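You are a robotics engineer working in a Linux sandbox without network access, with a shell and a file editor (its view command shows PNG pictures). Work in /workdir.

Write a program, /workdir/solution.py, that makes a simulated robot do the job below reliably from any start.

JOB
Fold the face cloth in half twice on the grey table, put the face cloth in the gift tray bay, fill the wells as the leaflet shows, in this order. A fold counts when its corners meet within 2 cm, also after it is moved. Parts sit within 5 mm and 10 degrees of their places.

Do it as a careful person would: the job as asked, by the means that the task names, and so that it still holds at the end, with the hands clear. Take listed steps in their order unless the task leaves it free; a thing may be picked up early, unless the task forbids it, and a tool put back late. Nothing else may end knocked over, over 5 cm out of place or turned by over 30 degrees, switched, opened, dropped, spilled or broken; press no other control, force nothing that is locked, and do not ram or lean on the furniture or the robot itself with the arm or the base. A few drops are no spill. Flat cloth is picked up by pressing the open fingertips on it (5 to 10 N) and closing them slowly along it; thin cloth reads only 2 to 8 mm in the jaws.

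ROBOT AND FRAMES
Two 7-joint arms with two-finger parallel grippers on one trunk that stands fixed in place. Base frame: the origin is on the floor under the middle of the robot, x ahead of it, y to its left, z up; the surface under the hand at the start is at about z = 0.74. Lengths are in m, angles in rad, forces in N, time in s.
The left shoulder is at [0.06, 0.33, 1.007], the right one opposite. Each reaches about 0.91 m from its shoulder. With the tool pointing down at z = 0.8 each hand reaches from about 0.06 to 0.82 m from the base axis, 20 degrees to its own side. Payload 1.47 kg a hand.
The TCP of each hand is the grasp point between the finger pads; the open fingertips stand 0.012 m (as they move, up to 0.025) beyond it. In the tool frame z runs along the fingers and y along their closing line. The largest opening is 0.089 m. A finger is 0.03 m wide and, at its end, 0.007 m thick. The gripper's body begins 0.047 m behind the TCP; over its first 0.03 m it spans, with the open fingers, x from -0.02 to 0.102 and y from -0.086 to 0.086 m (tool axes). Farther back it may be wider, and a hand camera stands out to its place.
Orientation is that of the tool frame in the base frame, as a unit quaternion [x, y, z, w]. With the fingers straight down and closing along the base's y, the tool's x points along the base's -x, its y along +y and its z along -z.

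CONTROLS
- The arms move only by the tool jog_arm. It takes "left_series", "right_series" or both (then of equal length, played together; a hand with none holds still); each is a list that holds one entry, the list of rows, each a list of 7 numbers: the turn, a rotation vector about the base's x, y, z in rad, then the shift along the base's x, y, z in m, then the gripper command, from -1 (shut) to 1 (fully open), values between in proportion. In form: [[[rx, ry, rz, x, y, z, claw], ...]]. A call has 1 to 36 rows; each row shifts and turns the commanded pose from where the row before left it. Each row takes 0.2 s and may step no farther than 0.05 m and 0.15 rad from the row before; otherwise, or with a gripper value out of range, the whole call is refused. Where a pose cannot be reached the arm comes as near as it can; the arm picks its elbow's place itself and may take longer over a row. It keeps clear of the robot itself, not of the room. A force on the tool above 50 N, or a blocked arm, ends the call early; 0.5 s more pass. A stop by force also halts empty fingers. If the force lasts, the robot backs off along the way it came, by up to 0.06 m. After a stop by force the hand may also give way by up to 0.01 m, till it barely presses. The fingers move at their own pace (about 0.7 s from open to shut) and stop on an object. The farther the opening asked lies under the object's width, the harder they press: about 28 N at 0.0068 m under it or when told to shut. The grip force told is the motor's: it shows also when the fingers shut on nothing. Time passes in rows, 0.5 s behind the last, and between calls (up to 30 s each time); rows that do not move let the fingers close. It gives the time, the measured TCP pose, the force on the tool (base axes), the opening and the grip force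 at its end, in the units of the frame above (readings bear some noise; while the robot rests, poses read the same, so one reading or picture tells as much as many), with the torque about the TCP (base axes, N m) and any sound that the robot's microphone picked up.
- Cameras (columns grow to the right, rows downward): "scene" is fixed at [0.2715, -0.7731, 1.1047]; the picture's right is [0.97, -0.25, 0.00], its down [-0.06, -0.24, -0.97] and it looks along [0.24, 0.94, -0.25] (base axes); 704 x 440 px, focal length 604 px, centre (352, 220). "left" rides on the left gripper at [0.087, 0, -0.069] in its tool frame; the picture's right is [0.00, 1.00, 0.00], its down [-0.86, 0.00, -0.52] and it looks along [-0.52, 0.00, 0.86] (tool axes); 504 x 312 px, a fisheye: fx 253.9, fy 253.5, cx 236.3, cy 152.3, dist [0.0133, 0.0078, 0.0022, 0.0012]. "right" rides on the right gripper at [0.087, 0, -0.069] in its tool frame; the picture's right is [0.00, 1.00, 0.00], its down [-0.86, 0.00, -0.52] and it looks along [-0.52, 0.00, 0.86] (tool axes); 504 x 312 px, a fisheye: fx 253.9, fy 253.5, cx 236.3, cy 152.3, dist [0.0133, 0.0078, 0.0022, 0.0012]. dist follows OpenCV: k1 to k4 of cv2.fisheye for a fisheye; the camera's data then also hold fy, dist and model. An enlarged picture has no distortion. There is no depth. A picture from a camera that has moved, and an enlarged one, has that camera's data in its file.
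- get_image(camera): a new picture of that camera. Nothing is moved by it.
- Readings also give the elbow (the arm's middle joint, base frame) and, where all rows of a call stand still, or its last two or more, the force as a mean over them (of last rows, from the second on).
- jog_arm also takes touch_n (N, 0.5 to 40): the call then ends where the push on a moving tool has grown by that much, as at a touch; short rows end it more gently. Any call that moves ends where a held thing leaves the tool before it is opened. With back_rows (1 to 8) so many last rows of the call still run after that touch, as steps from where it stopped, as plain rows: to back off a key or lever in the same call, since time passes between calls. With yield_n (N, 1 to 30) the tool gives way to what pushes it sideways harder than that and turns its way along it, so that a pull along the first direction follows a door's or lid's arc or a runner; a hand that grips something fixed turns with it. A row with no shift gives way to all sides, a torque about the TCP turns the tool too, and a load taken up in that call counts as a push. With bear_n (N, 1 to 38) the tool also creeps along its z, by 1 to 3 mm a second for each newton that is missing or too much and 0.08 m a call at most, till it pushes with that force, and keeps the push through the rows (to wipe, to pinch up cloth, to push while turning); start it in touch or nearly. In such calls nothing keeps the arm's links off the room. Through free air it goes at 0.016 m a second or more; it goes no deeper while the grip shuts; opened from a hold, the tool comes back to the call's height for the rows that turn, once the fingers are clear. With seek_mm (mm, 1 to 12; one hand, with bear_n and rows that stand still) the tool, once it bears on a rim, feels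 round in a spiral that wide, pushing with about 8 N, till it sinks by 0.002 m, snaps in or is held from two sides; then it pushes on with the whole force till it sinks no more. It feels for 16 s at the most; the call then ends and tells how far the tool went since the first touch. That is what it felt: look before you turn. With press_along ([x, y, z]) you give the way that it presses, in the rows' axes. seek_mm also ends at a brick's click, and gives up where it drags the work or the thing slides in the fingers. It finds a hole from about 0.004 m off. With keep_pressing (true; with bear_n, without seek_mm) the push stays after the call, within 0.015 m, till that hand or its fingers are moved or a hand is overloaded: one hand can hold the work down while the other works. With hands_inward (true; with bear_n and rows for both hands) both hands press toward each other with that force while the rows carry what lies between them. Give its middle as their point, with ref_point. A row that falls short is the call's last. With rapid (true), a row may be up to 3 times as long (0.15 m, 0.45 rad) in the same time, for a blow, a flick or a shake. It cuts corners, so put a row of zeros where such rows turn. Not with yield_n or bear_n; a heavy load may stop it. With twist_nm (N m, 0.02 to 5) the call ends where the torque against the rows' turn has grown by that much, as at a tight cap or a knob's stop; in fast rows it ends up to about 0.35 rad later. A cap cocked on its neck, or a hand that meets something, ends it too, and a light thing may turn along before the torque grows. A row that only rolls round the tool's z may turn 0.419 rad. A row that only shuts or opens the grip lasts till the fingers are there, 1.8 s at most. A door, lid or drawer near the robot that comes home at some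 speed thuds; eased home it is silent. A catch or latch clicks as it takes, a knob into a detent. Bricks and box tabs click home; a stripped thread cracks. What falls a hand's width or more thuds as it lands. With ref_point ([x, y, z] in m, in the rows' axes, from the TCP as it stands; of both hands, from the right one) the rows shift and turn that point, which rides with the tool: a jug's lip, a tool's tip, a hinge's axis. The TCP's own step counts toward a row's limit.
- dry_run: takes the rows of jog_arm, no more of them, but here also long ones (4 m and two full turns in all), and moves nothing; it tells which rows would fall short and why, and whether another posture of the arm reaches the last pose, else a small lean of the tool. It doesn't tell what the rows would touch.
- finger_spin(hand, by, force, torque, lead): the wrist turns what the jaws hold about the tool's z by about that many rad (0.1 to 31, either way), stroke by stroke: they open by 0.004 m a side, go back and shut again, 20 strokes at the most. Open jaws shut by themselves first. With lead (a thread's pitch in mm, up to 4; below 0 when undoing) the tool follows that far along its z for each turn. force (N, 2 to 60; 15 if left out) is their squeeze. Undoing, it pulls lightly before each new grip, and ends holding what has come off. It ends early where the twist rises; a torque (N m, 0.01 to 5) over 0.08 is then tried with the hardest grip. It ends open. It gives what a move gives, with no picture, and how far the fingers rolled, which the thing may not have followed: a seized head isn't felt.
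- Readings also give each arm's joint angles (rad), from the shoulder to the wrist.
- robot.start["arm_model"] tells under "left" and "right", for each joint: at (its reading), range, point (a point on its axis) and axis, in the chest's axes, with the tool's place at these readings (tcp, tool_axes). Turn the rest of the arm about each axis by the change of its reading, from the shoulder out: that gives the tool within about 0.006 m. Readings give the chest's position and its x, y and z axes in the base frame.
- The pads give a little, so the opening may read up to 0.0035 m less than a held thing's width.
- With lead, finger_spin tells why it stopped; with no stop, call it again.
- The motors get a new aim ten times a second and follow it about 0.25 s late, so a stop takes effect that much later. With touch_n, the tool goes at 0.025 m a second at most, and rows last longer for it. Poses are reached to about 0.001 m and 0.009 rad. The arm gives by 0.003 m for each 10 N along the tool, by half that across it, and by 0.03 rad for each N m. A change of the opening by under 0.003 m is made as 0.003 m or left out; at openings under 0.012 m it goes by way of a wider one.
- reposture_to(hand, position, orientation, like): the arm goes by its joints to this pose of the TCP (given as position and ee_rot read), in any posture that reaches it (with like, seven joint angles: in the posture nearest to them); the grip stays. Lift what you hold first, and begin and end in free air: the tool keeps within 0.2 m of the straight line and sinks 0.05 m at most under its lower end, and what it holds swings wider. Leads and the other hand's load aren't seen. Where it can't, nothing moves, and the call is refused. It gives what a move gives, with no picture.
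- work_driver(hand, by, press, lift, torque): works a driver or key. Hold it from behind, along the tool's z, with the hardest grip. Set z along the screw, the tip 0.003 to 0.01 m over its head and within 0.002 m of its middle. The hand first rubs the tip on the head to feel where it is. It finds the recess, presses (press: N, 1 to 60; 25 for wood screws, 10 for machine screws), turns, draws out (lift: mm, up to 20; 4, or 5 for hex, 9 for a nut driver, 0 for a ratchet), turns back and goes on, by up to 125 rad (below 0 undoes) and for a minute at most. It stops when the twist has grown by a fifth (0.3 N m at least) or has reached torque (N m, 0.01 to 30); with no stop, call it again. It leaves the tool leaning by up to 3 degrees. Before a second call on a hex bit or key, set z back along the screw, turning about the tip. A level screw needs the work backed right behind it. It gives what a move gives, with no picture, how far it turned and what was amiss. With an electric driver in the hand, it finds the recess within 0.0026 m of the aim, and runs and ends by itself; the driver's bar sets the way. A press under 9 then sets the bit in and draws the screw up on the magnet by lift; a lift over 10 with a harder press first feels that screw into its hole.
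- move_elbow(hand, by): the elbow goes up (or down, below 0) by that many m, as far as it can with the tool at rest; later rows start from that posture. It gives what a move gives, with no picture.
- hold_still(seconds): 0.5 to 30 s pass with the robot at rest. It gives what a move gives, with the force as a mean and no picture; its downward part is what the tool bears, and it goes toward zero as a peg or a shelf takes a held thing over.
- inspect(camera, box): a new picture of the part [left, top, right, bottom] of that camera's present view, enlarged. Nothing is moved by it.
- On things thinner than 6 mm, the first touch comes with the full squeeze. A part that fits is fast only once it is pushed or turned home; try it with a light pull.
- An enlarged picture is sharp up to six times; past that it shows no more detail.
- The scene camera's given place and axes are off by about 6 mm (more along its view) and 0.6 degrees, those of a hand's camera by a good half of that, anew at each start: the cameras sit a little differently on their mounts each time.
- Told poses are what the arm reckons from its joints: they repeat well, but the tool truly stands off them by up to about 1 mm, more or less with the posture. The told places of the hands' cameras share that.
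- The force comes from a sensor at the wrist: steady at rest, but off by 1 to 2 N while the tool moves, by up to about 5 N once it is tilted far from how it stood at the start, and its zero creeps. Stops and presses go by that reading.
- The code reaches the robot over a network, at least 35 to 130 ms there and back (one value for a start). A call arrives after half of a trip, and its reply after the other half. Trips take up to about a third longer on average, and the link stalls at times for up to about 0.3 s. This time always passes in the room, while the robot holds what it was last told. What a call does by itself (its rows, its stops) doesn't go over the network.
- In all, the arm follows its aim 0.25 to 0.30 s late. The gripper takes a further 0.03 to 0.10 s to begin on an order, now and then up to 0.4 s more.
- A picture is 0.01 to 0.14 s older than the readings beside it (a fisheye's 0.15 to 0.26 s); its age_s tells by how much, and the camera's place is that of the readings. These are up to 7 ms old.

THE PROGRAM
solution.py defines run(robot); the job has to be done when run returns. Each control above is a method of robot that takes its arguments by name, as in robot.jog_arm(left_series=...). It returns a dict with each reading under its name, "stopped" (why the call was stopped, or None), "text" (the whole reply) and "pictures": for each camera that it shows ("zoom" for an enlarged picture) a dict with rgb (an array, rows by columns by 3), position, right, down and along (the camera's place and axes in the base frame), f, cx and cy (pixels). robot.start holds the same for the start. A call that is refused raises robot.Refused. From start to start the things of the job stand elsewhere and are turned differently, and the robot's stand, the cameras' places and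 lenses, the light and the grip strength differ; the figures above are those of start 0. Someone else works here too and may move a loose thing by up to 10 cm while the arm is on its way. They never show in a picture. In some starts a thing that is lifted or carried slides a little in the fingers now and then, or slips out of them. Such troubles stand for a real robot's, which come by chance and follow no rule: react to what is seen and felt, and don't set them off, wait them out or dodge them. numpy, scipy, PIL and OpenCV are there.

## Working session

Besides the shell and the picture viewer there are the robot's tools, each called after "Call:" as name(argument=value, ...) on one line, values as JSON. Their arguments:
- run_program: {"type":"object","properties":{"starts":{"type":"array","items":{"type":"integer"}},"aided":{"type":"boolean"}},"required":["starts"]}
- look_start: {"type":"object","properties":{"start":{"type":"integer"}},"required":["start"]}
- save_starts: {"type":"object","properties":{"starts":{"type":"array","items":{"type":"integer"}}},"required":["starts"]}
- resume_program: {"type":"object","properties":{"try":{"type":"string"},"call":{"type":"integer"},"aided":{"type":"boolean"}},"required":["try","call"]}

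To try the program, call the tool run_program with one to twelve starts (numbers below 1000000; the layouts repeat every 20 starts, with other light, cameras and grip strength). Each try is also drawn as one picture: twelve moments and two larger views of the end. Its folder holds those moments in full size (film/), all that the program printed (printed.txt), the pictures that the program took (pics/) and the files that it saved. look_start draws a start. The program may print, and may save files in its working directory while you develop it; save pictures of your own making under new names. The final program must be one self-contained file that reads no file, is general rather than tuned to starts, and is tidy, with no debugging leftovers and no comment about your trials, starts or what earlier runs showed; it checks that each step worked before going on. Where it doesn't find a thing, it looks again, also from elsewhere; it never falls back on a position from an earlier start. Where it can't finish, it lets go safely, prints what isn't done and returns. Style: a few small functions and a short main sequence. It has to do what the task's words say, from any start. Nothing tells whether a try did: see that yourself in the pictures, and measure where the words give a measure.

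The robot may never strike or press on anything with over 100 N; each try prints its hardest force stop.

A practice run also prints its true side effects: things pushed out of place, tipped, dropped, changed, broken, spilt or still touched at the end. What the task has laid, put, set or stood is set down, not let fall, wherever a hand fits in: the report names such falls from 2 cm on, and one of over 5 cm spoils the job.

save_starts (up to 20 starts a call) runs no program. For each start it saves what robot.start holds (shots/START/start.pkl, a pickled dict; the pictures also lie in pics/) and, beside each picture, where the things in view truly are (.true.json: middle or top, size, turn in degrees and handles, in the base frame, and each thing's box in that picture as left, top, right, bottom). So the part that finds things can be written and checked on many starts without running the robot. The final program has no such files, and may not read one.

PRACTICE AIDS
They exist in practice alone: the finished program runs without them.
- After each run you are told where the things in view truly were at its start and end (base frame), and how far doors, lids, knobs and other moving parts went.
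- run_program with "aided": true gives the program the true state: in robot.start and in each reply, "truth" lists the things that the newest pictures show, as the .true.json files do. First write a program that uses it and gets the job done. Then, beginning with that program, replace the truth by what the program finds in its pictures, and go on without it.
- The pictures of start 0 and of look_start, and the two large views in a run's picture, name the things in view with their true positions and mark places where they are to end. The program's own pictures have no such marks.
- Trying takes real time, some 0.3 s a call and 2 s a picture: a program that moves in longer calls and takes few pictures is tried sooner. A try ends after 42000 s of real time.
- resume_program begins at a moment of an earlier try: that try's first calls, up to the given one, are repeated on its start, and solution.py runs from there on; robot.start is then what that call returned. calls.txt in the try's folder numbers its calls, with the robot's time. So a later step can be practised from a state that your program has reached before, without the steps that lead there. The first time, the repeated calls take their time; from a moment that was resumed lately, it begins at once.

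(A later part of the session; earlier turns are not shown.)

Call:
run_program(starts=[6,9,14,4,0,5,12,1,3,8,11,19], aided=true)

```text
start 6: the program ran to its end; ended at 305 s after 198 calls; force stops 0; side effects: none; picture: runs/015_start6/film.png
truly, at the start (base frame, m): face cloth middle [0.66, 0.334, 0.76], its own corners [[0.676, 0.407, 0.743], [0.604, 0.344, 0.743], [0.636, 0.193, 0.743], [0.762, 0.394, 0.744]], 36% lying open; grey table top [0.809, 0.311, 0.74], turned -90.0 degrees; gift tray bay top [0.726, 0.091, 0.744], turned -90.0 degrees; yellow guest soap middle [0.476, 0.134, 0.752], turned 97.0 degrees; orange guest soap middle [0.54, 0.046, 0.752], turned -81.0 degrees; red guest soap middle [0.571, 0.127, 0.752], turned -24.0 degrees; purple guest soap middle [0.586, -0.137, 0.752], turned -163.0 degrees; blue guest soap middle [0.459, -0.03, 0.752], turned 6.0 degrees; green guest soap middle [0.557, -0.02, 0.752], turned -103.0 degrees; bath oil vial middle [0.53, -0.085, 0.774], turned 2.0 degrees; bath oil vial middle [0.457, -0.141, 0.774], turned 156.0 degrees; lip balm stick middle [0.555, 0.197, 0.772], turned 36.0 degrees; lip balm stick middle [0.511, -0.165, 0.772], turned -50.0 degrees; lip balm stick middle [0.462, 0.083, 0.772], turned -50.0 degrees; gift tray middle [0.726, 0.013, 0.752], turned -90.0 degrees
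truly, at the end (base frame, m): face cloth middle [0.66, 0.335, 0.76], its own corners [[0.676, 0.407, 0.743], [0.604, 0.344, 0.743], [0.638, 0.205, 0.743], [0.762, 0.394, 0.744]], 35% lying open; grey table top [0.809, 0.311, 0.74], turned -90.0 degrees; gift tray bay top [0.73, 0.104, 0.744], turned -91.0 degrees; yellow guest soap middle [0.788, -0.019, 0.756], turned 157.0 degrees; orange guest soap middle [0.73, -0.018, 0.756], turned -62.0 degrees; red guest soap middle [0.669, -0.018, 0.756], turned -4.0 degrees; purple guest soap middle [0.788, -0.073, 0.756], turned -152.0 degrees; blue guest soap middle [0.727, -0.072, 0.756], turned 58.0 degrees; green guest soap middle [0.557, -0.02, 0.752], turned -103.0 degrees; bath oil vial middle [0.803, -0.123, 0.778], turned 2.0 degrees; bath oil vial middle [0.763, -0.122, 0.778], turned 153.0 degrees; lip balm stick middle [0.653, -0.121, 0.776], turned 34.0 degrees; lip balm stick middle [0.724, -0.122, 0.776], turned -50.0 degrees; lip balm stick middle [0.687, -0.121, 0.776], turned -50.0 degrees; gift tray middle [0.729, 0.026, 0.752], turned -91.0 degrees; yellow soap strip middle [0.699, -0.236, 0.747], turned -1.0 degrees
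not done: the well of a green

start 9: the program ran to its end; ended at 225 s after 155 calls; force stops 0; side effects: none; picture: runs/015_start9/film.png
truly, at the start (base frame, m): face cloth middle [0.56, 0.284, 0.76], its own corners [[0.576, 0.357, 0.743], [0.504, 0.294, 0.743], [0.536, 0.143, 0.743], [0.662, 0.344, 0.744]], 36% lying open; grey table top [0.709, 0.261, 0.74], turned -90.0 degrees; gift tray bay top [0.626, 0.041, 0.744], turned -90.0 degrees; yellow guest soap middle [0.485, 0.047, 0.752], turned 71.0 degrees; orange guest soap middle [0.379, -0.011, 0.752], turned -50.0 degrees; red guest soap middle [0.346, 0.123, 0.752], turned 153.0 degrees; purple guest soap middle [0.48, -0.149, 0.752], turned -2.0 degrees; blue guest soap middle [0.412, -0.16, 0.752], turned 104.0 degrees; green guest soap middle [0.423, -0.085, 0.752], turned -86.0 degrees; bath oil vial middle [0.419, 0.132, 0.774], turned 90.0 degrees; bath oil vial middle [0.351, -0.117, 0.774], turned -85.0 degrees; lip balm stick middle [0.486, 0.152, 0.772], turned -148.0 degrees; lip balm stick middle [0.472, 0.104, 0.772], turned -137.0 degrees; lip balm stick middle [0.478, -0.075, 0.772], turned 31.0 degrees; gift tray middle [0.626, -0.037, 0.752], turned -90.0 degrees; yellow soap strip middle [0.599, -0.286, 0.747], turned -1.0 degrees
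truly, at the end (base frame, m): face cloth middle [0.56, 0.284, 0.76], its own corners [[0.576, 0.357, 0.743], [0.504, 0.294, 0.743], [0.536, 0.143, 0.743], [0.662, 0.344, 0.744]], 36% lying open; grey table top [0.709, 0.261, 0.74], turned -90.0 degrees; gift tray bay top [0.626, 0.041, 0.744], turned -90.0 degrees; yellow guest soap middle [0.686, -0.081, 0.756], turned 100.0 degrees; orange guest soap middle [0.626, -0.081, 0.756], turned -50.0 degrees; red guest soap middle [0.566, -0.08, 0.756], turned 153.0 degrees; purple guest soap middle [0.685, -0.136, 0.756], turned 28.0 degrees; blue guest soap middle [0.627, -0.136, 0.756], turned 103.0 degrees; green guest soap middle [0.565, -0.137, 0.756], turned -86.0 degrees; bath oil vial middle [0.66, -0.185, 0.778], turned 90.0 degrees; bath oil vial middle [0.7, -0.186, 0.778], turned -86.0 degrees; lip balm stick middle [0.55, -0.186, 0.776], turned -148.0 degrees; lip balm stick middle [0.587, -0.187, 0.776], turned -167.0 degrees; lip balm stick middle [0.623, -0.187, 0.776], turned 31.0 degrees; gift tray middle [0.626, -0.037, 0.752], turned -90.0 degrees; yellow soap strip middle [0.599, -0.286, 0.747], turned -1.0 degrees

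start 14: the program ran to its end; ended at 244 s after 171 calls; force stops 0; side effects: none; picture: runs/015_start14/film.png
truly, at the start (base frame, m): face cloth middle [0.553, 0.189, 0.772], its own corners [[0.578, 0.255, 0.743], [0.504, 0.194, 0.743], [0.539, 0.093, 0.743], [0.658, 0.201, 0.747]], 25% lying open; grey table top [0.709, 0.161, 0.74], turned -90.0 degrees; gift tray bay top [0.626, -0.059, 0.744], turned -90.0 degrees; yellow guest soap middle [0.476, -0.069, 0.752], turned 111.0 degrees; orange guest soap middle [0.39, -0.091, 0.752], turned 90.0 degrees; red guest soap middle [0.445, 0.015, 0.752], turned -143.0 degrees; purple guest soap middle [0.483, -0.287, 0.752], turned 118.0 degrees; blue guest soap middle [0.391, -0.21, 0.752], turned -103.0 degrees; green guest soap middle [0.451, -0.157, 0.752], turned 92.0 degrees; bath oil vial middle [0.366, -0.035, 0.774], turned -174.0 degrees; bath oil vial middle [0.407, -0.265, 0.774], turned -51.0 degrees; lip balm stick middle [0.393, 0.009, 0.772], turned 87.0 degrees; lip balm stick middle [0.466, -0.233, 0.772], turned -18.0 degrees; yellow soap strip middle [0.599, -0.386, 0.747], turned -1.0 degrees; gift tray middle [0.626, -0.137, 0.752], turned -90.0 degrees; purple soap strip middle [0.599, -0.43, 0.747], turned 0.0 degrees
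truly, at the end (base frame, m): face cloth middle [0.553, 0.189, 0.772], its own corners [[0.578, 0.255, 0.743], [0.504, 0.194, 0.743], [0.539, 0.093, 0.743], [0.658, 0.201, 0.747]], 25% lying open; grey table top [0.709, 0.161, 0.74], turned -90.0 degrees; gift tray bay top [0.626, -0.059, 0.744], turned -90.0 degrees; yellow guest soap middle [0.476, -0.069, 0.752], turned 111.0 degrees; orange guest soap middle [0.626, -0.181, 0.756], turned 110.0 degrees; red guest soap middle [0.567, -0.181, 0.756], turned -142.0 degrees; purple guest soap middle [0.685, -0.237, 0.756], turned 148.0 degrees; blue guest soap middle [0.626, -0.237, 0.756], turned -73.0 degrees; green guest soap middle [0.567, -0.237, 0.756], turned 114.0 degrees; bath oil vial middle [0.66, -0.286, 0.778], turned 167.0 degrees; bath oil vial middle [0.7, -0.286, 0.778], turned -51.0 degrees; lip balm stick middle [0.587, -0.286, 0.776], turned 86.0 degrees; lip balm stick middle [0.623, -0.286, 0.776], turned -18.0 degrees; gift tray middle [0.626, -0.137, 0.752], turned -90.0 degrees; yellow soap strip middle [0.599, -0.386, 0.747], turned -1.0 degrees; purple soap strip middle [0.599, -0.43, 0.747], turned 0.0 degrees
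not done: the well of a yellow
not done: the well of a balm

start 4: the program ran to its end; ended at 251 s after 182 calls; force stops 0; side effects: none; picture: runs/015_start4/film.png
truly, at the start (base frame, m): face cloth middle [0.51, 0.184, 0.76], its own corners [[0.526, 0.257, 0.743], [0.454, 0.194, 0.743], [0.486, 0.043, 0.743], [0.612, 0.244, 0.744]], 36% lying open; grey table top [0.659, 0.161, 0.74], turned -90.0 degrees; gift tray bay top [0.576, -0.059, 0.744], turned -90.0 degrees; yellow guest soap middle [0.304, 0.12, 0.752], turned 173.0 degrees; orange guest soap middle [0.34, -0.091, 0.752], turned 80.0 degrees; red guest soap middle [0.394, -0.003, 0.752], turned 126.0 degrees; purple guest soap middle [0.425, -0.269, 0.752], turned 109.0 degrees; blue guest soap middle [0.35, -0.251, 0.752], turned -59.0 degrees; green guest soap middle [0.406, -0.13, 0.752], turned -99.0 degrees; bath oil vial middle [0.4, -0.071, 0.774], turned -99.0 degrees; bath oil vial middle [0.326, -0.311, 0.774], turned 28.0 degrees; lip balm stick middle [0.397, -0.183, 0.772], turned 25.0 degrees; lip balm stick middle [0.355, -0.148, 0.772], turned -122.0 degrees; lip balm stick middle [0.45, -0.201, 0.772], turned -94.0 degrees; gift tray middle [0.576, -0.137, 0.752], turned -90.0 degrees; yellow soap strip middle [0.549, -0.386, 0.747], turned -1.0 degrees
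truly, at the end (base frame, m): face cloth middle [0.51, 0.184, 0.76], its own corners [[0.526, 0.257, 0.743], [0.454, 0.194, 0.743], [0.486, 0.043, 0.743], [0.612, 0.244, 0.744]], 36% lying open; grey table top [0.659, 0.161, 0.74], turned -90.0 degrees; gift tray bay top [0.576, -0.059, 0.744], turned -90.0 degrees; yellow guest soap middle [0.304, 0.12, 0.752], turned 173.0 degrees; orange guest soap middle [0.576, -0.18, 0.756], turned 110.0 degrees; red guest soap middle [0.517, -0.18, 0.756], turned 156.0 degrees; purple guest soap middle [0.636, -0.235, 0.756], turned 99.0 degrees; blue guest soap middle [0.577, -0.236, 0.756], turned -62.0 degrees; green guest soap middle [0.518, -0.237, 0.756], turned -149.0 degrees; bath oil vial middle [0.611, -0.284, 0.778], turned -99.0 degrees; bath oil vial middle [0.651, -0.284, 0.778], turned 28.0 degrees; lip balm stick middle [0.536, -0.285, 0.776], turned 25.0 degrees; lip balm stick middle [0.5, -0.286, 0.776], turned -122.0 degrees; lip balm stick middle [0.572, -0.285, 0.776], turned -94.0 degrees; gift tray middle [0.576, -0.136, 0.752], turned -90.0 degrees; yellow soap strip middle [0.549, -0.386, 0.747], turned -1.0 degrees
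not done: the well of a yellow

start 0: the program ran to its end; ended at 148 s after 102 calls; force stops 0; side effects: none; picture: runs/015_start0/film.png
truly, at the start (base frame, m): face cloth middle [0.56, 0.334, 0.76], its own corners [[0.576, 0.407, 0.743], [0.504, 0.344, 0.743], [0.536, 0.193, 0.743], [0.662, 0.394, 0.744]], 36% lying open; grey table top [0.709, 0.311, 0.74], turned -90.0 degrees; gift tray bay top [0.626, 0.091, 0.744], turned -90.0 degrees; yellow guest soap middle [0.447, 0.114, 0.752], turned 146.0 degrees; orange guest soap middle [0.39, 0.038, 0.752], turned 7.0 degrees; red guest soap middle [0.371, 0.165, 0.752], turned -144.0 degrees; purple guest soap middle [0.429, -0.128, 0.752], turned -21.0 degrees; blue guest soap middle [0.405, -0.046, 0.752], turned -168.0 degrees; green guest soap middle [0.49, -0.047, 0.752], turned 87.0 degrees; bath oil vial middle [0.432, 0.182, 0.774], turned 108.0 degrees; bath oil vial middle [0.367, -0.132, 0.774], turned -144.0 degrees; lip balm stick middle [0.492, 0.181, 0.772], turned 75.0 degrees; lip balm stick middle [0.473, 0.042, 0.772], turned -123.0 degrees; lip balm stick middle [0.347, -0.022, 0.772], turned 83.0 degrees; gift tray middle [0.626, 0.013, 0.752], turned -90.0 degrees; yellow soap strip middle [0.599, -0.236, 0.747], turned -1.0 degrees
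truly, at the end (base frame, m): face cloth middle [0.612, 0.084, 0.758], its own corners [[0.672, 0.107, 0.753], [0.647, 0.169, 0.75], [0.684, 0.149, 0.751], [0.676, 0.14, 0.754]], 29% lying open; grey table top [0.709, 0.311, 0.74], turned -90.0 degrees; gift tray bay top [0.626, 0.091, 0.744], turned -90.0 degrees; yellow guest soap middle [0.447, 0.114, 0.752], turned 146.0 degrees; orange guest soap middle [0.39, 0.038, 0.752], turned 7.0 degrees; red guest soap middle [0.371, 0.165, 0.752], turned -144.0 degrees; purple guest soap middle [0.429, -0.128, 0.752], turned -21.0 degrees; blue guest soap middle [0.405, -0.046, 0.752], turned -168.0 degrees; green guest soap middle [0.49, -0.047, 0.752], turned 87.0 degrees; bath oil vial middle [0.476, 0.167, 0.774], turned 108.0 degrees; bath oil vial middle [0.367, -0.132, 0.774], turned -144.0 degrees; lip balm stick middle [0.382, 0.1, 0.772], turned 75.0 degrees; lip balm stick middle [0.473, 0.042, 0.772], turned -123.0 degrees; lip balm stick middle [0.347, -0.022, 0.772], turned 83.0 degrees; blue soap strip middle [0.599, -0.41, 0.747], turned 0.0 degrees; orange soap strip middle [0.599, -0.367, 0.747], turned -1.0 degrees

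start 5: the program crashed; ended at 91 s after 62 calls; force stops 0; side effects: none; picture: runs/015_start5/film.png
truly, at the start (base frame, m): face cloth middle [0.66, 0.334, 0.76], its own corners [[0.676, 0.407, 0.743], [0.604, 0.344, 0.743], [0.636, 0.193, 0.743], [0.762, 0.394, 0.744]], 36% lying open; grey table top [0.809, 0.311, 0.74], turned -90.0 degrees; gift tray bay top [0.726, 0.091, 0.744], turned -90.0 degrees; yellow guest soap middle [0.448, 0.199, 0.752], turned -61.0 degrees; orange guest soap middle [0.483, 0.058, 0.752], turned 109.0 degrees; red guest soap middle [0.527, 0.186, 0.752], turned 51.0 degrees; purple guest soap middle [0.5, -0.133, 0.752], turned 105.0 degrees; blue guest soap middle [0.58, 0.029, 0.752], turned -26.0 degrees; green guest soap middle [0.569, -0.047, 0.752], turned -19.0 degrees; bath oil vial middle [0.53, 0.118, 0.774], turned -94.0 degrees; bath oil vial middle [0.505, -0.079, 0.774], turned -17.0 degrees; lip balm stick middle [0.487, 0.116, 0.772], turned -113.0 degrees; lip balm stick middle [0.557, -0.124, 0.772], turned 95.0 degrees; lip balm stick middle [0.505, -0.008, 0.772], turned 20.0 degrees; yellow soap strip middle [0.699, -0.236, 0.747], turned -1.0 degrees; gift tray middle [0.726, 0.013, 0.752], turned -90.0 degrees
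truly, at the end (base frame, m): face cloth middle [0.517, 0.43, 0.755], its own corners [[0.481, 0.518, 0.743], [0.466, 0.424, 0.743], [0.583, 0.285, 0.743], [0.599, 0.543, 0.746]], 47% lying open; grey table top [0.809, 0.311, 0.74], turned -90.0 degrees; gift tray bay top [0.726, 0.091, 0.744], turned -90.0 degrees; yellow guest soap middle [0.448, 0.199, 0.752], turned -61.0 degrees; orange guest soap middle [0.483, 0.058, 0.752], turned 109.0 degrees; red guest soap middle [0.527, 0.186, 0.752], turned 51.0 degrees; purple guest soap middle [0.5, -0.133, 0.752], turned 105.0 degrees; blue guest soap middle [0.58, 0.029, 0.752], turned -26.0 degrees; green guest soap middle [0.569, -0.047, 0.752], turned -19.0 degrees; bath oil vial middle [0.53, 0.118, 0.774], turned -94.0 degrees; bath oil vial middle [0.505, -0.079, 0.774], turned -17.0 degrees; lip balm stick middle [0.487, 0.116, 0.772], turned -113.0 degrees; lip balm stick middle [0.557, -0.124, 0.772], turned 95.0 degrees; lip balm stick middle [0.505, -0.008, 0.772], turned 20.0 degrees; teal t-shirt middle [0.862, 0.54, 0.775], its own corners (two of the hem, then the upper outer ends) [[0.781, 0.546, 0.742], [0.858, 0.561, 0.742], [0.878, 0.443, 0.741], [0.802, 0.614, 0.743]], the middle of its top edge [0.941, 0.485, 0.741], 17% lying open
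Traceback (most recent call last):
  File "solution.py", line 29, in run
    P.fold_cloth(scene)
    ~~~~~~~~~~~~^^^^^^^
  File "/workdir/prog.py", line 908, in fold_cloth
    raise Trouble("the first fold")
prog.Trouble: the first fold

start 12: the program ran to its end; ended at 144 s after 94 calls; force stops 0; side effects: none; picture: runs/015_start12/film.png
truly, at the start (base frame, m): face cloth middle [0.56, 0.234, 0.76], its own corners [[0.576, 0.307, 0.743], [0.504, 0.244, 0.743], [0.536, 0.093, 0.743], [0.662, 0.294, 0.744]], 36% lying open; grey table top [0.709, 0.211, 0.74], turned -90.0 degrees; gift tray bay top [0.626, -0.009, 0.744], turned -90.0 degrees; yellow guest soap middle [0.473, 0.093, 0.752], turned 48.0 degrees; orange guest soap middle [0.435, -0.038, 0.752], turned 85.0 degrees; red guest soap middle [0.399, 0.079, 0.752], turned 90.0 degrees; purple guest soap middle [0.446, 0.02, 0.752], turned 174.0 degrees; blue guest soap middle [0.392, -0.149, 0.752], turned -87.0 degrees; green guest soap middle [0.478, -0.152, 0.752], turned 115.0 degrees; bath oil vial middle [0.363, -0.008, 0.774], turned 147.0 degrees; bath oil vial middle [0.445, -0.232, 0.774], turned -108.0 degrees; lip balm stick middle [0.351, 0.077, 0.772], turned -33.0 degrees; lip balm stick middle [0.378, -0.235, 0.772], turned -155.0 degrees; lip balm stick middle [0.362, -0.101, 0.772], turned 166.0 degrees; gift tray middle [0.626, -0.087, 0.752], turned -90.0 degrees; yellow soap strip middle [0.599, -0.336, 0.747], turned -1.0 degrees
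truly, at the end (base frame, m): face cloth middle [0.606, -0.035, 0.764], its own corners [[0.654, 0.005, 0.767], [0.635, 0.004, 0.758], [0.632, 0.042, 0.747], [0.646, 0.011, 0.766]], 22% lying open; grey table top [0.709, 0.211, 0.74], turned -90.0 degrees; gift tray bay top [0.626, -0.009, 0.744], turned -90.0 degrees; yellow guest soap middle [0.473, 0.093, 0.752], turned 48.0 degrees; orange guest soap middle [0.435, -0.038, 0.752], turned 85.0 degrees; red guest soap middle [0.399, 0.079, 0.752], turned 90.0 degrees; purple guest soap middle [0.446, 0.02, 0.752], turned 174.0 degrees; blue guest soap middle [0.392, -0.149, 0.752], turned -87.0 degrees; green guest soap middle [0.478, -0.152, 0.752], turned 115.0 degrees; bath oil vial middle [0.363, -0.008, 0.774], turned 147.0 degrees; bath oil vial middle [0.445, -0.232, 0.774], turned -108.0 degrees; lip balm stick middle [0.476, -0.087, 0.772], turned -33.0 degrees; lip balm stick middle [0.378, -0.235, 0.772], turned -155.0 degrees; lip balm stick middle [0.362, -0.101, 0.772], turned 166.0 degrees; purple soap strip middle [0.599, -0.38, 0.747], turned 0.0 degrees; green soap strip middle [0.599, -0.423, 0.747], turned 1.0 degrees

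start 1: the program ran to its end; ended at 125 s after 86 calls; force stops 0; side effects: none; picture: runs/015_start1/film.png
truly, at the start (base frame, m): face cloth middle [0.66, 0.234, 0.76], its own corners [[0.676, 0.307, 0.743], [0.604, 0.244, 0.743], [0.636, 0.093, 0.743], [0.762, 0.294, 0.744]], 36% lying open; grey table top [0.809, 0.211, 0.74], turned -90.0 degrees; gift tray bay top [0.726, -0.009, 0.744], turned -90.0 degrees; yellow guest soap middle [0.579, 0.034, 0.752], turned 156.0 degrees; orange guest soap middle [0.525, -0.276, 0.752], turned 79.0 degrees; red guest soap middle [0.568, 0.101, 0.752], turned -31.0 degrees; purple guest soap middle [0.497, 0.105, 0.752], turned -23.0 degrees; blue guest soap middle [0.516, -0.14, 0.752], turned 87.0 degrees; green guest soap middle [0.54, -0.044, 0.752], turned -143.0 degrees; bath oil vial middle [0.569, -0.222, 0.774], turned 165.0 degrees; bath oil vial middle [0.47, -0.245, 0.774], turned 148.0 degrees; lip balm stick middle [0.568, -0.128, 0.772], turned 81.0 degrees; lip balm stick middle [0.463, -0.183, 0.772], turned -126.0 degrees; lip balm stick middle [0.463, -0.071, 0.772], turned 82.0 degrees; yellow soap strip middle [0.699, -0.336, 0.747], turned -1.0 degrees; purple soap strip middle [0.699, -0.379, 0.747], turned 0.0 degrees
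truly, at the end (base frame, m): face cloth middle [0.717, -0.013, 0.759], its own corners [[0.731, 0.044, 0.764], [0.71, 0.053, 0.752], [0.729, 0.083, 0.781], [0.723, 0.057, 0.778]], 31% lying open; grey table top [0.809, 0.211, 0.74], turned -90.0 degrees; gift tray bay top [0.726, -0.009, 0.744], turned -90.0 degrees; yellow guest soap middle [0.579, 0.034, 0.752], turned 156.0 degrees; orange guest soap middle [0.525, -0.276, 0.752], turned 79.0 degrees; red guest soap middle [0.568, 0.101, 0.752], turned -31.0 degrees; purple guest soap middle [0.497, 0.105, 0.752], turned -23.0 degrees; blue guest soap middle [0.516, -0.14, 0.752], turned 87.0 degrees; green guest soap middle [0.54, -0.044, 0.752], turned -143.0 degrees; bath oil vial middle [0.569, -0.222, 0.774], turned 165.0 degrees; bath oil vial middle [0.47, -0.245, 0.774], turned 148.0 degrees; lip balm stick middle [0.568, -0.128, 0.772], turned 81.0 degrees; lip balm stick middle [0.463, -0.183, 0.772], turned -126.0 degrees; lip balm stick middle [0.463, -0.071, 0.772], turned 82.0 degrees

start 3: the program crashed; ended at 102 s after 70 calls; force stops 0; side effects: none; picture: runs/015_start3/film.png
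truly, at the start (base frame, m): face cloth middle [0.61, 0.384, 0.76], its own corners [[0.626, 0.457, 0.743], [0.554, 0.394, 0.743], [0.586, 0.242, 0.743], [0.712, 0.444, 0.744]], 36% lying open; grey table top [0.759, 0.361, 0.74], turned -90.0 degrees; gift tray bay top [0.676, 0.14, 0.744], turned -90.0 degrees; yellow guest soap middle [0.463, 0.241, 0.752], turned -67.0 degrees; orange guest soap middle [0.444, -0.084, 0.752], turned -134.0 degrees; red guest soap middle [0.509, 0.167, 0.752], turned 169.0 degrees; purple guest soap middle [0.524, 0.06, 0.752], turned 170.0 degrees; blue guest soap middle [0.428, 0.052, 0.752], turned -47.0 degrees; green guest soap middle [0.528, 0.244, 0.752], turned -91.0 degrees; bath oil vial middle [0.411, 0.139, 0.774], turned 178.0 degrees; bath oil vial middle [0.436, -0.019, 0.774], turned 98.0 degrees; lip balm stick middle [0.4, 0.233, 0.772], turned -170.0 degrees; lip balm stick middle [0.442, 0.181, 0.772], turned -96.0 degrees; lip balm stick middle [0.479, -0.018, 0.772], turned 16.0 degrees; yellow soap strip middle [0.649, -0.186, 0.747], turned -1.0 degrees; purple soap strip middle [0.649, -0.23, 0.747], turned 0.0 degrees
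truly, at the end (base frame, m): face cloth middle [0.471, 0.486, 0.755], its own corners [[0.436, 0.573, 0.743], [0.417, 0.469, 0.743], [0.539, 0.337, 0.743], [0.558, 0.6, 0.746]], 48% lying open; grey table top [0.759, 0.361, 0.74], turned -90.0 degrees; gift tray bay top [0.676, 0.14, 0.744], turned -90.0 degrees; yellow guest soap middle [0.463, 0.241, 0.752], turned -67.0 degrees; orange guest soap middle [0.444, -0.084, 0.752], turned -134.0 degrees; red guest soap middle [0.509, 0.167, 0.752], turned 169.0 degrees; purple guest soap middle [0.524, 0.06, 0.752], turned 170.0 degrees; blue guest soap middle [0.428, 0.052, 0.752], turned -47.0 degrees; green guest soap middle [0.528, 0.244, 0.752], turned -91.0 degrees; bath oil vial middle [0.411, 0.139, 0.774], turned 178.0 degrees; bath oil vial middle [0.436, -0.019, 0.774], turned 98.0 degrees; lip balm stick middle [0.468, 0.115, 0.772], turned -170.0 degrees; lip balm stick middle [0.442, 0.181, 0.772], turned -96.0 degrees; lip balm stick middle [0.479, -0.018, 0.772], turned 16.0 degrees; teal t-shirt middle [0.812, 0.589, 0.775], its own corners (two of the hem, then the upper outer ends) [[0.731, 0.596, 0.742], [0.808, 0.611, 0.742], [0.829, 0.493, 0.741], [0.752, 0.664, 0.743]], the middle of its top edge [0.892, 0.535, 0.741], 17% lying open; red soap strip middle [0.649, -0.404, 0.747], turned 1.0 degrees
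Traceback (most recent call last):
  File "solution.py", line 29, in run
    P.fold_cloth(scene)
    ~~~~~~~~~~~~^^^^^^^
  File "/workdir/prog.py", line 908, in fold_cloth
    raise Trouble("the first fold")
prog.Trouble: the first fold

start 8: the program ran to its end; ended at 137 s after 93 calls; force stops 0; side effects: none; picture: runs/015_start8/film.png
truly, at the start (base frame, m): face cloth middle [0.61, 0.234, 0.76], its own corners [[0.626, 0.307, 0.743], [0.554, 0.244, 0.743], [0.586, 0.093, 0.743], [0.712, 0.294, 0.744]], 36% lying open; grey table top [0.759, 0.211, 0.74], turned -90.0 degrees; gift tray bay top [0.676, -0.009, 0.744], turned -90.0 degrees; yellow guest soap middle [0.492, 0.019, 0.752], turned 163.0 degrees; orange guest soap middle [0.412, -0.001, 0.752], turned 79.0 degrees; red guest soap middle [0.521, 0.103, 0.752], turned 167.0 degrees; purple guest soap middle [0.441, -0.249, 0.752], turned -121.0 degrees; blue guest soap middle [0.433, -0.171, 0.752], turned -123.0 degrees; green guest soap middle [0.484, -0.107, 0.752], turned 81.0 degrees; bath oil vial middle [0.405, 0.172, 0.774], turned -11.0 degrees; bath oil vial middle [0.512, -0.037, 0.774], turned -44.0 degrees; lip balm stick middle [0.521, -0.229, 0.772], turned -156.0 degrees; lip balm stick middle [0.533, -0.104, 0.772], turned 28.0 degrees; lip balm stick middle [0.427, -0.096, 0.772], turned 53.0 degrees; yellow soap strip middle [0.649, -0.336, 0.747], turned -1.0 degrees; gift tray middle [0.676, -0.087, 0.752], turned -90.0 degrees
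truly, at the end (base frame, m): face cloth middle [0.657, -0.022, 0.762], its own corners [[0.61, 0.019, 0.787], [0.621, 0.073, 0.747], [0.591, 0.027, 0.758], [0.616, 0.055, 0.753]], 27% lying open; grey table top [0.759, 0.211, 0.74], turned -90.0 degrees; gift tray bay top [0.676, -0.009, 0.744], turned -90.0 degrees; yellow guest soap middle [0.492, 0.019, 0.752], turned 163.0 degrees; orange guest soap middle [0.412, -0.001, 0.752], turned 79.0 degrees; red guest soap middle [0.521, 0.103, 0.752], turned 167.0 degrees; purple guest soap middle [0.441, -0.249, 0.752], turned -121.0 degrees; blue guest soap middle [0.433, -0.171, 0.752], turned -123.0 degrees; green guest soap middle [0.484, -0.107, 0.752], turned 81.0 degrees; bath oil vial middle [0.416, 0.064, 0.774], turned -10.0 degrees; bath oil vial middle [0.512, -0.037, 0.774], turned -44.0 degrees; lip balm stick middle [0.521, -0.229, 0.772], turned -156.0 degrees; lip balm stick middle [0.533, -0.104, 0.772], turned 28.0 degrees; lip balm stick middle [0.427, -0.096, 0.772], turned 53.0 degrees; purple soap strip middle [0.649, -0.379, 0.747], turned 0.0 degrees; green soap strip middle [0.649, -0.423, 0.747], turned 1.0 degrees

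start 11: the program ran to its end; ended at 151 s after 95 calls; force stops 0; side effects: none; picture: runs/015_start11/film.png
truly, at the start (base frame, m): face cloth middle [0.56, 0.234, 0.76], its own corners [[0.576, 0.307, 0.743], [0.504, 0.244, 0.743], [0.536, 0.093, 0.743], [0.662, 0.294, 0.744]], 36% lying open; grey table top [0.709, 0.211, 0.74], turned -90.0 degrees; gift tray bay top [0.626, -0.009, 0.744], turned -90.0 degrees; yellow guest soap middle [0.476, -0.032, 0.752], turned 1.0 degrees; orange guest soap middle [0.385, 0.022, 0.752], turned 155.0 degrees; red guest soap middle [0.362, 0.19, 0.752], turned -159.0 degrees; purple guest soap middle [0.472, 0.07, 0.752], turned 50.0 degrees; blue guest soap middle [0.411, -0.241, 0.752], turned -146.0 degrees; green guest soap middle [0.41, -0.069, 0.752], turned -4.0 degrees; bath oil vial middle [0.474, -0.231, 0.774], turned -50.0 degrees; bath oil vial middle [0.38, -0.131, 0.774], turned 3.0 degrees; lip balm stick middle [0.484, -0.185, 0.772], turned 3.0 degrees; lip balm stick middle [0.369, -0.178, 0.772], turned 106.0 degrees; lip balm stick middle [0.411, -0.175, 0.772], turned 35.0 degrees; yellow soap strip middle [0.599, -0.336, 0.747], turned -1.0 degrees; purple soap strip middle [0.599, -0.38, 0.747], turned 0.0 degrees
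truly, at the end (base frame, m): face cloth middle [0.608, -0.021, 0.764], its own corners [[0.567, 0.025, 0.761], [0.514, 0.008, 0.779], [0.538, 0.073, 0.754], [0.615, -0.043, 0.776]], 27% lying open; grey table top [0.709, 0.211, 0.74], turned -90.0 degrees; gift tray bay top [0.626, -0.009, 0.744], turned -90.0 degrees; yellow guest soap middle [0.476, -0.032, 0.752], turned 1.0 degrees; orange guest soap middle [0.385, 0.022, 0.752], turned 155.0 degrees; red guest soap middle [0.47, -0.098, 0.752], turned -159.0 degrees; purple guest soap middle [0.472, 0.07, 0.752], turned 50.0 degrees; blue guest soap middle [0.411, -0.241, 0.752], turned -146.0 degrees; green guest soap middle [0.41, -0.069, 0.752], turned -4.0 degrees; bath oil vial middle [0.474, -0.231, 0.774], turned -50.0 degrees; bath oil vial middle [0.38, -0.131, 0.774], turned 3.0 degrees; lip balm stick middle [0.484, -0.185, 0.772], turned 3.0 degrees; lip balm stick middle [0.369, -0.178, 0.772], turned 106.0 degrees; lip balm stick middle [0.411, -0.175, 0.772], turned 35.0 degrees; purple soap strip middle [0.599, -0.38, 0.747], turned 0.0 degrees; green soap strip middle [0.599, -0.423, 0.747], turned 1.0 degrees

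start 19: the program ran to its end; ended at 149 s after 101 calls; force stops 0; side effects: none; picture: runs/015_start19/film.png
truly, at the start (base frame, m): face cloth middle [0.56, 0.334, 0.76], its own corners [[0.576, 0.407, 0.743], [0.504, 0.344, 0.743], [0.536, 0.192, 0.743], [0.662, 0.394, 0.744]], 36% lying open; grey table top [0.709, 0.311, 0.74], turned -90.0 degrees; gift tray bay top [0.626, 0.09, 0.744], turned -90.0 degrees; yellow guest soap middle [0.464, 0.094, 0.752], turned 76.0 degrees; orange guest soap middle [0.403, 0.067, 0.752], turned 85.0 degrees; red guest soap middle [0.362, 0.191, 0.752], turned -151.0 degrees; purple guest soap middle [0.487, -0.084, 0.752], turned 104.0 degrees; blue guest soap middle [0.343, -0.005, 0.752], turned 61.0 degrees; green guest soap middle [0.427, -0.013, 0.752], turned 97.0 degrees; bath oil vial middle [0.379, 0.122, 0.774], turned 147.0 degrees; bath oil vial middle [0.364, -0.104, 0.774], turned 82.0 degrees; lip balm stick middle [0.451, 0.15, 0.772], turned -87.0 degrees; lip balm stick middle [0.476, 0.302, 0.772], turned -79.0 degrees; lip balm stick middle [0.458, 0.202, 0.772], turned -67.0 degrees; gift tray middle [0.626, 0.013, 0.752], turned -90.0 degrees; yellow soap strip middle [0.599, -0.236, 0.747], turned -1.0 degrees
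truly, at the end (base frame, m): face cloth middle [0.643, 0.064, 0.759], its own corners [[0.569, 0.112, 0.76], [0.605, 0.114, 0.747], [0.588, 0.118, 0.747], [0.558, 0.122, 0.747]], 26% lying open; grey table top [0.709, 0.311, 0.74], turned -90.0 degrees; gift tray bay top [0.626, 0.091, 0.744], turned -90.0 degrees; yellow guest soap middle [0.464, 0.094, 0.752], turned 76.0 degrees; orange guest soap middle [0.403, 0.067, 0.752], turned 85.0 degrees; red guest soap middle [0.362, 0.191, 0.752], turned -151.0 degrees; purple guest soap middle [0.487, -0.084, 0.752], turned 104.0 degrees; blue guest soap middle [0.343, -0.005, 0.752], turned 61.0 degrees; green guest soap middle [0.427, -0.013, 0.752], turned 97.0 degrees; bath oil vial middle [0.379, 0.122, 0.774], turned 147.0 degrees; bath oil vial middle [0.364, -0.104, 0.774], turned 82.0 degrees; lip balm stick middle [0.451, 0.15, 0.772], turned -87.0 degrees; lip balm stick middle [0.42, -0.079, 0.772], turned -80.0 degrees; lip balm stick middle [0.48, 0.033, 0.772], turned -67.0 degrees; blue soap strip middle [0.599, -0.41, 0.747], turned 0.0 degrees; orange soap strip middle [0.599, -0.367, 0.747], turned -1.0 degrees
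```

```bash
cd /workdir && ls && wc -l src/*.py dev.py solution.py && ls runs/015_start0 | head -80
```

```text
__pycache__
build.sh
calib013.pkl
dev.py
lib.py
mont.py
pics
pp.py
prog.py
runs
see.py
shots
snaps.py
solution.py
src
start0
t1.py
t10.py
t11.py
t12.py
t13.py
t2.py
t3.py
t4.py
t5.py
t6.py
t7.py
t8.py
t8h.py
t9.py
tops.py
tsee.py
v
views.py
viz.py
  124 src/a_head.py
   82 src/b_arms.py
  106 src/c_see.py
  138 src/d_scene.py
  189 src/e_parts.py
  277 src/f_cloth.py
    4 src/z_main.py
   76 dev.py
   29 solution.py
 1025 total
calls.txt
film
film.png
log.txt
pic_003.pkl
pic_005.pkl
pic_007.pkl
pic_009.pkl
pic_011.pkl
pic_013.pkl
pic_015.pkl
pic_018.pkl
pic_020.pkl
pic_023.pkl
pic_031.pkl
pic_040.pkl
pic_050.pkl
pic_053.pkl
pic_058.pkl
pic_071.pkl
pic_072.pkl
pic_078.pkl
pic_086.pkl
pic_091.pkl
pic_101.pkl
pics
printed.txt
sc_045.jpg
sc_047.jpg
sc_057.jpg
sc_062.jpg
sc_064.jpg
sc_066.jpg
sc_068.jpg
sc_070.jpg
sc_074.jpg
sc_083.jpg
sc_085.jpg
sc_088.jpg
sc_096.jpg
sc_098.jpg
solution.py
texts.txt
```

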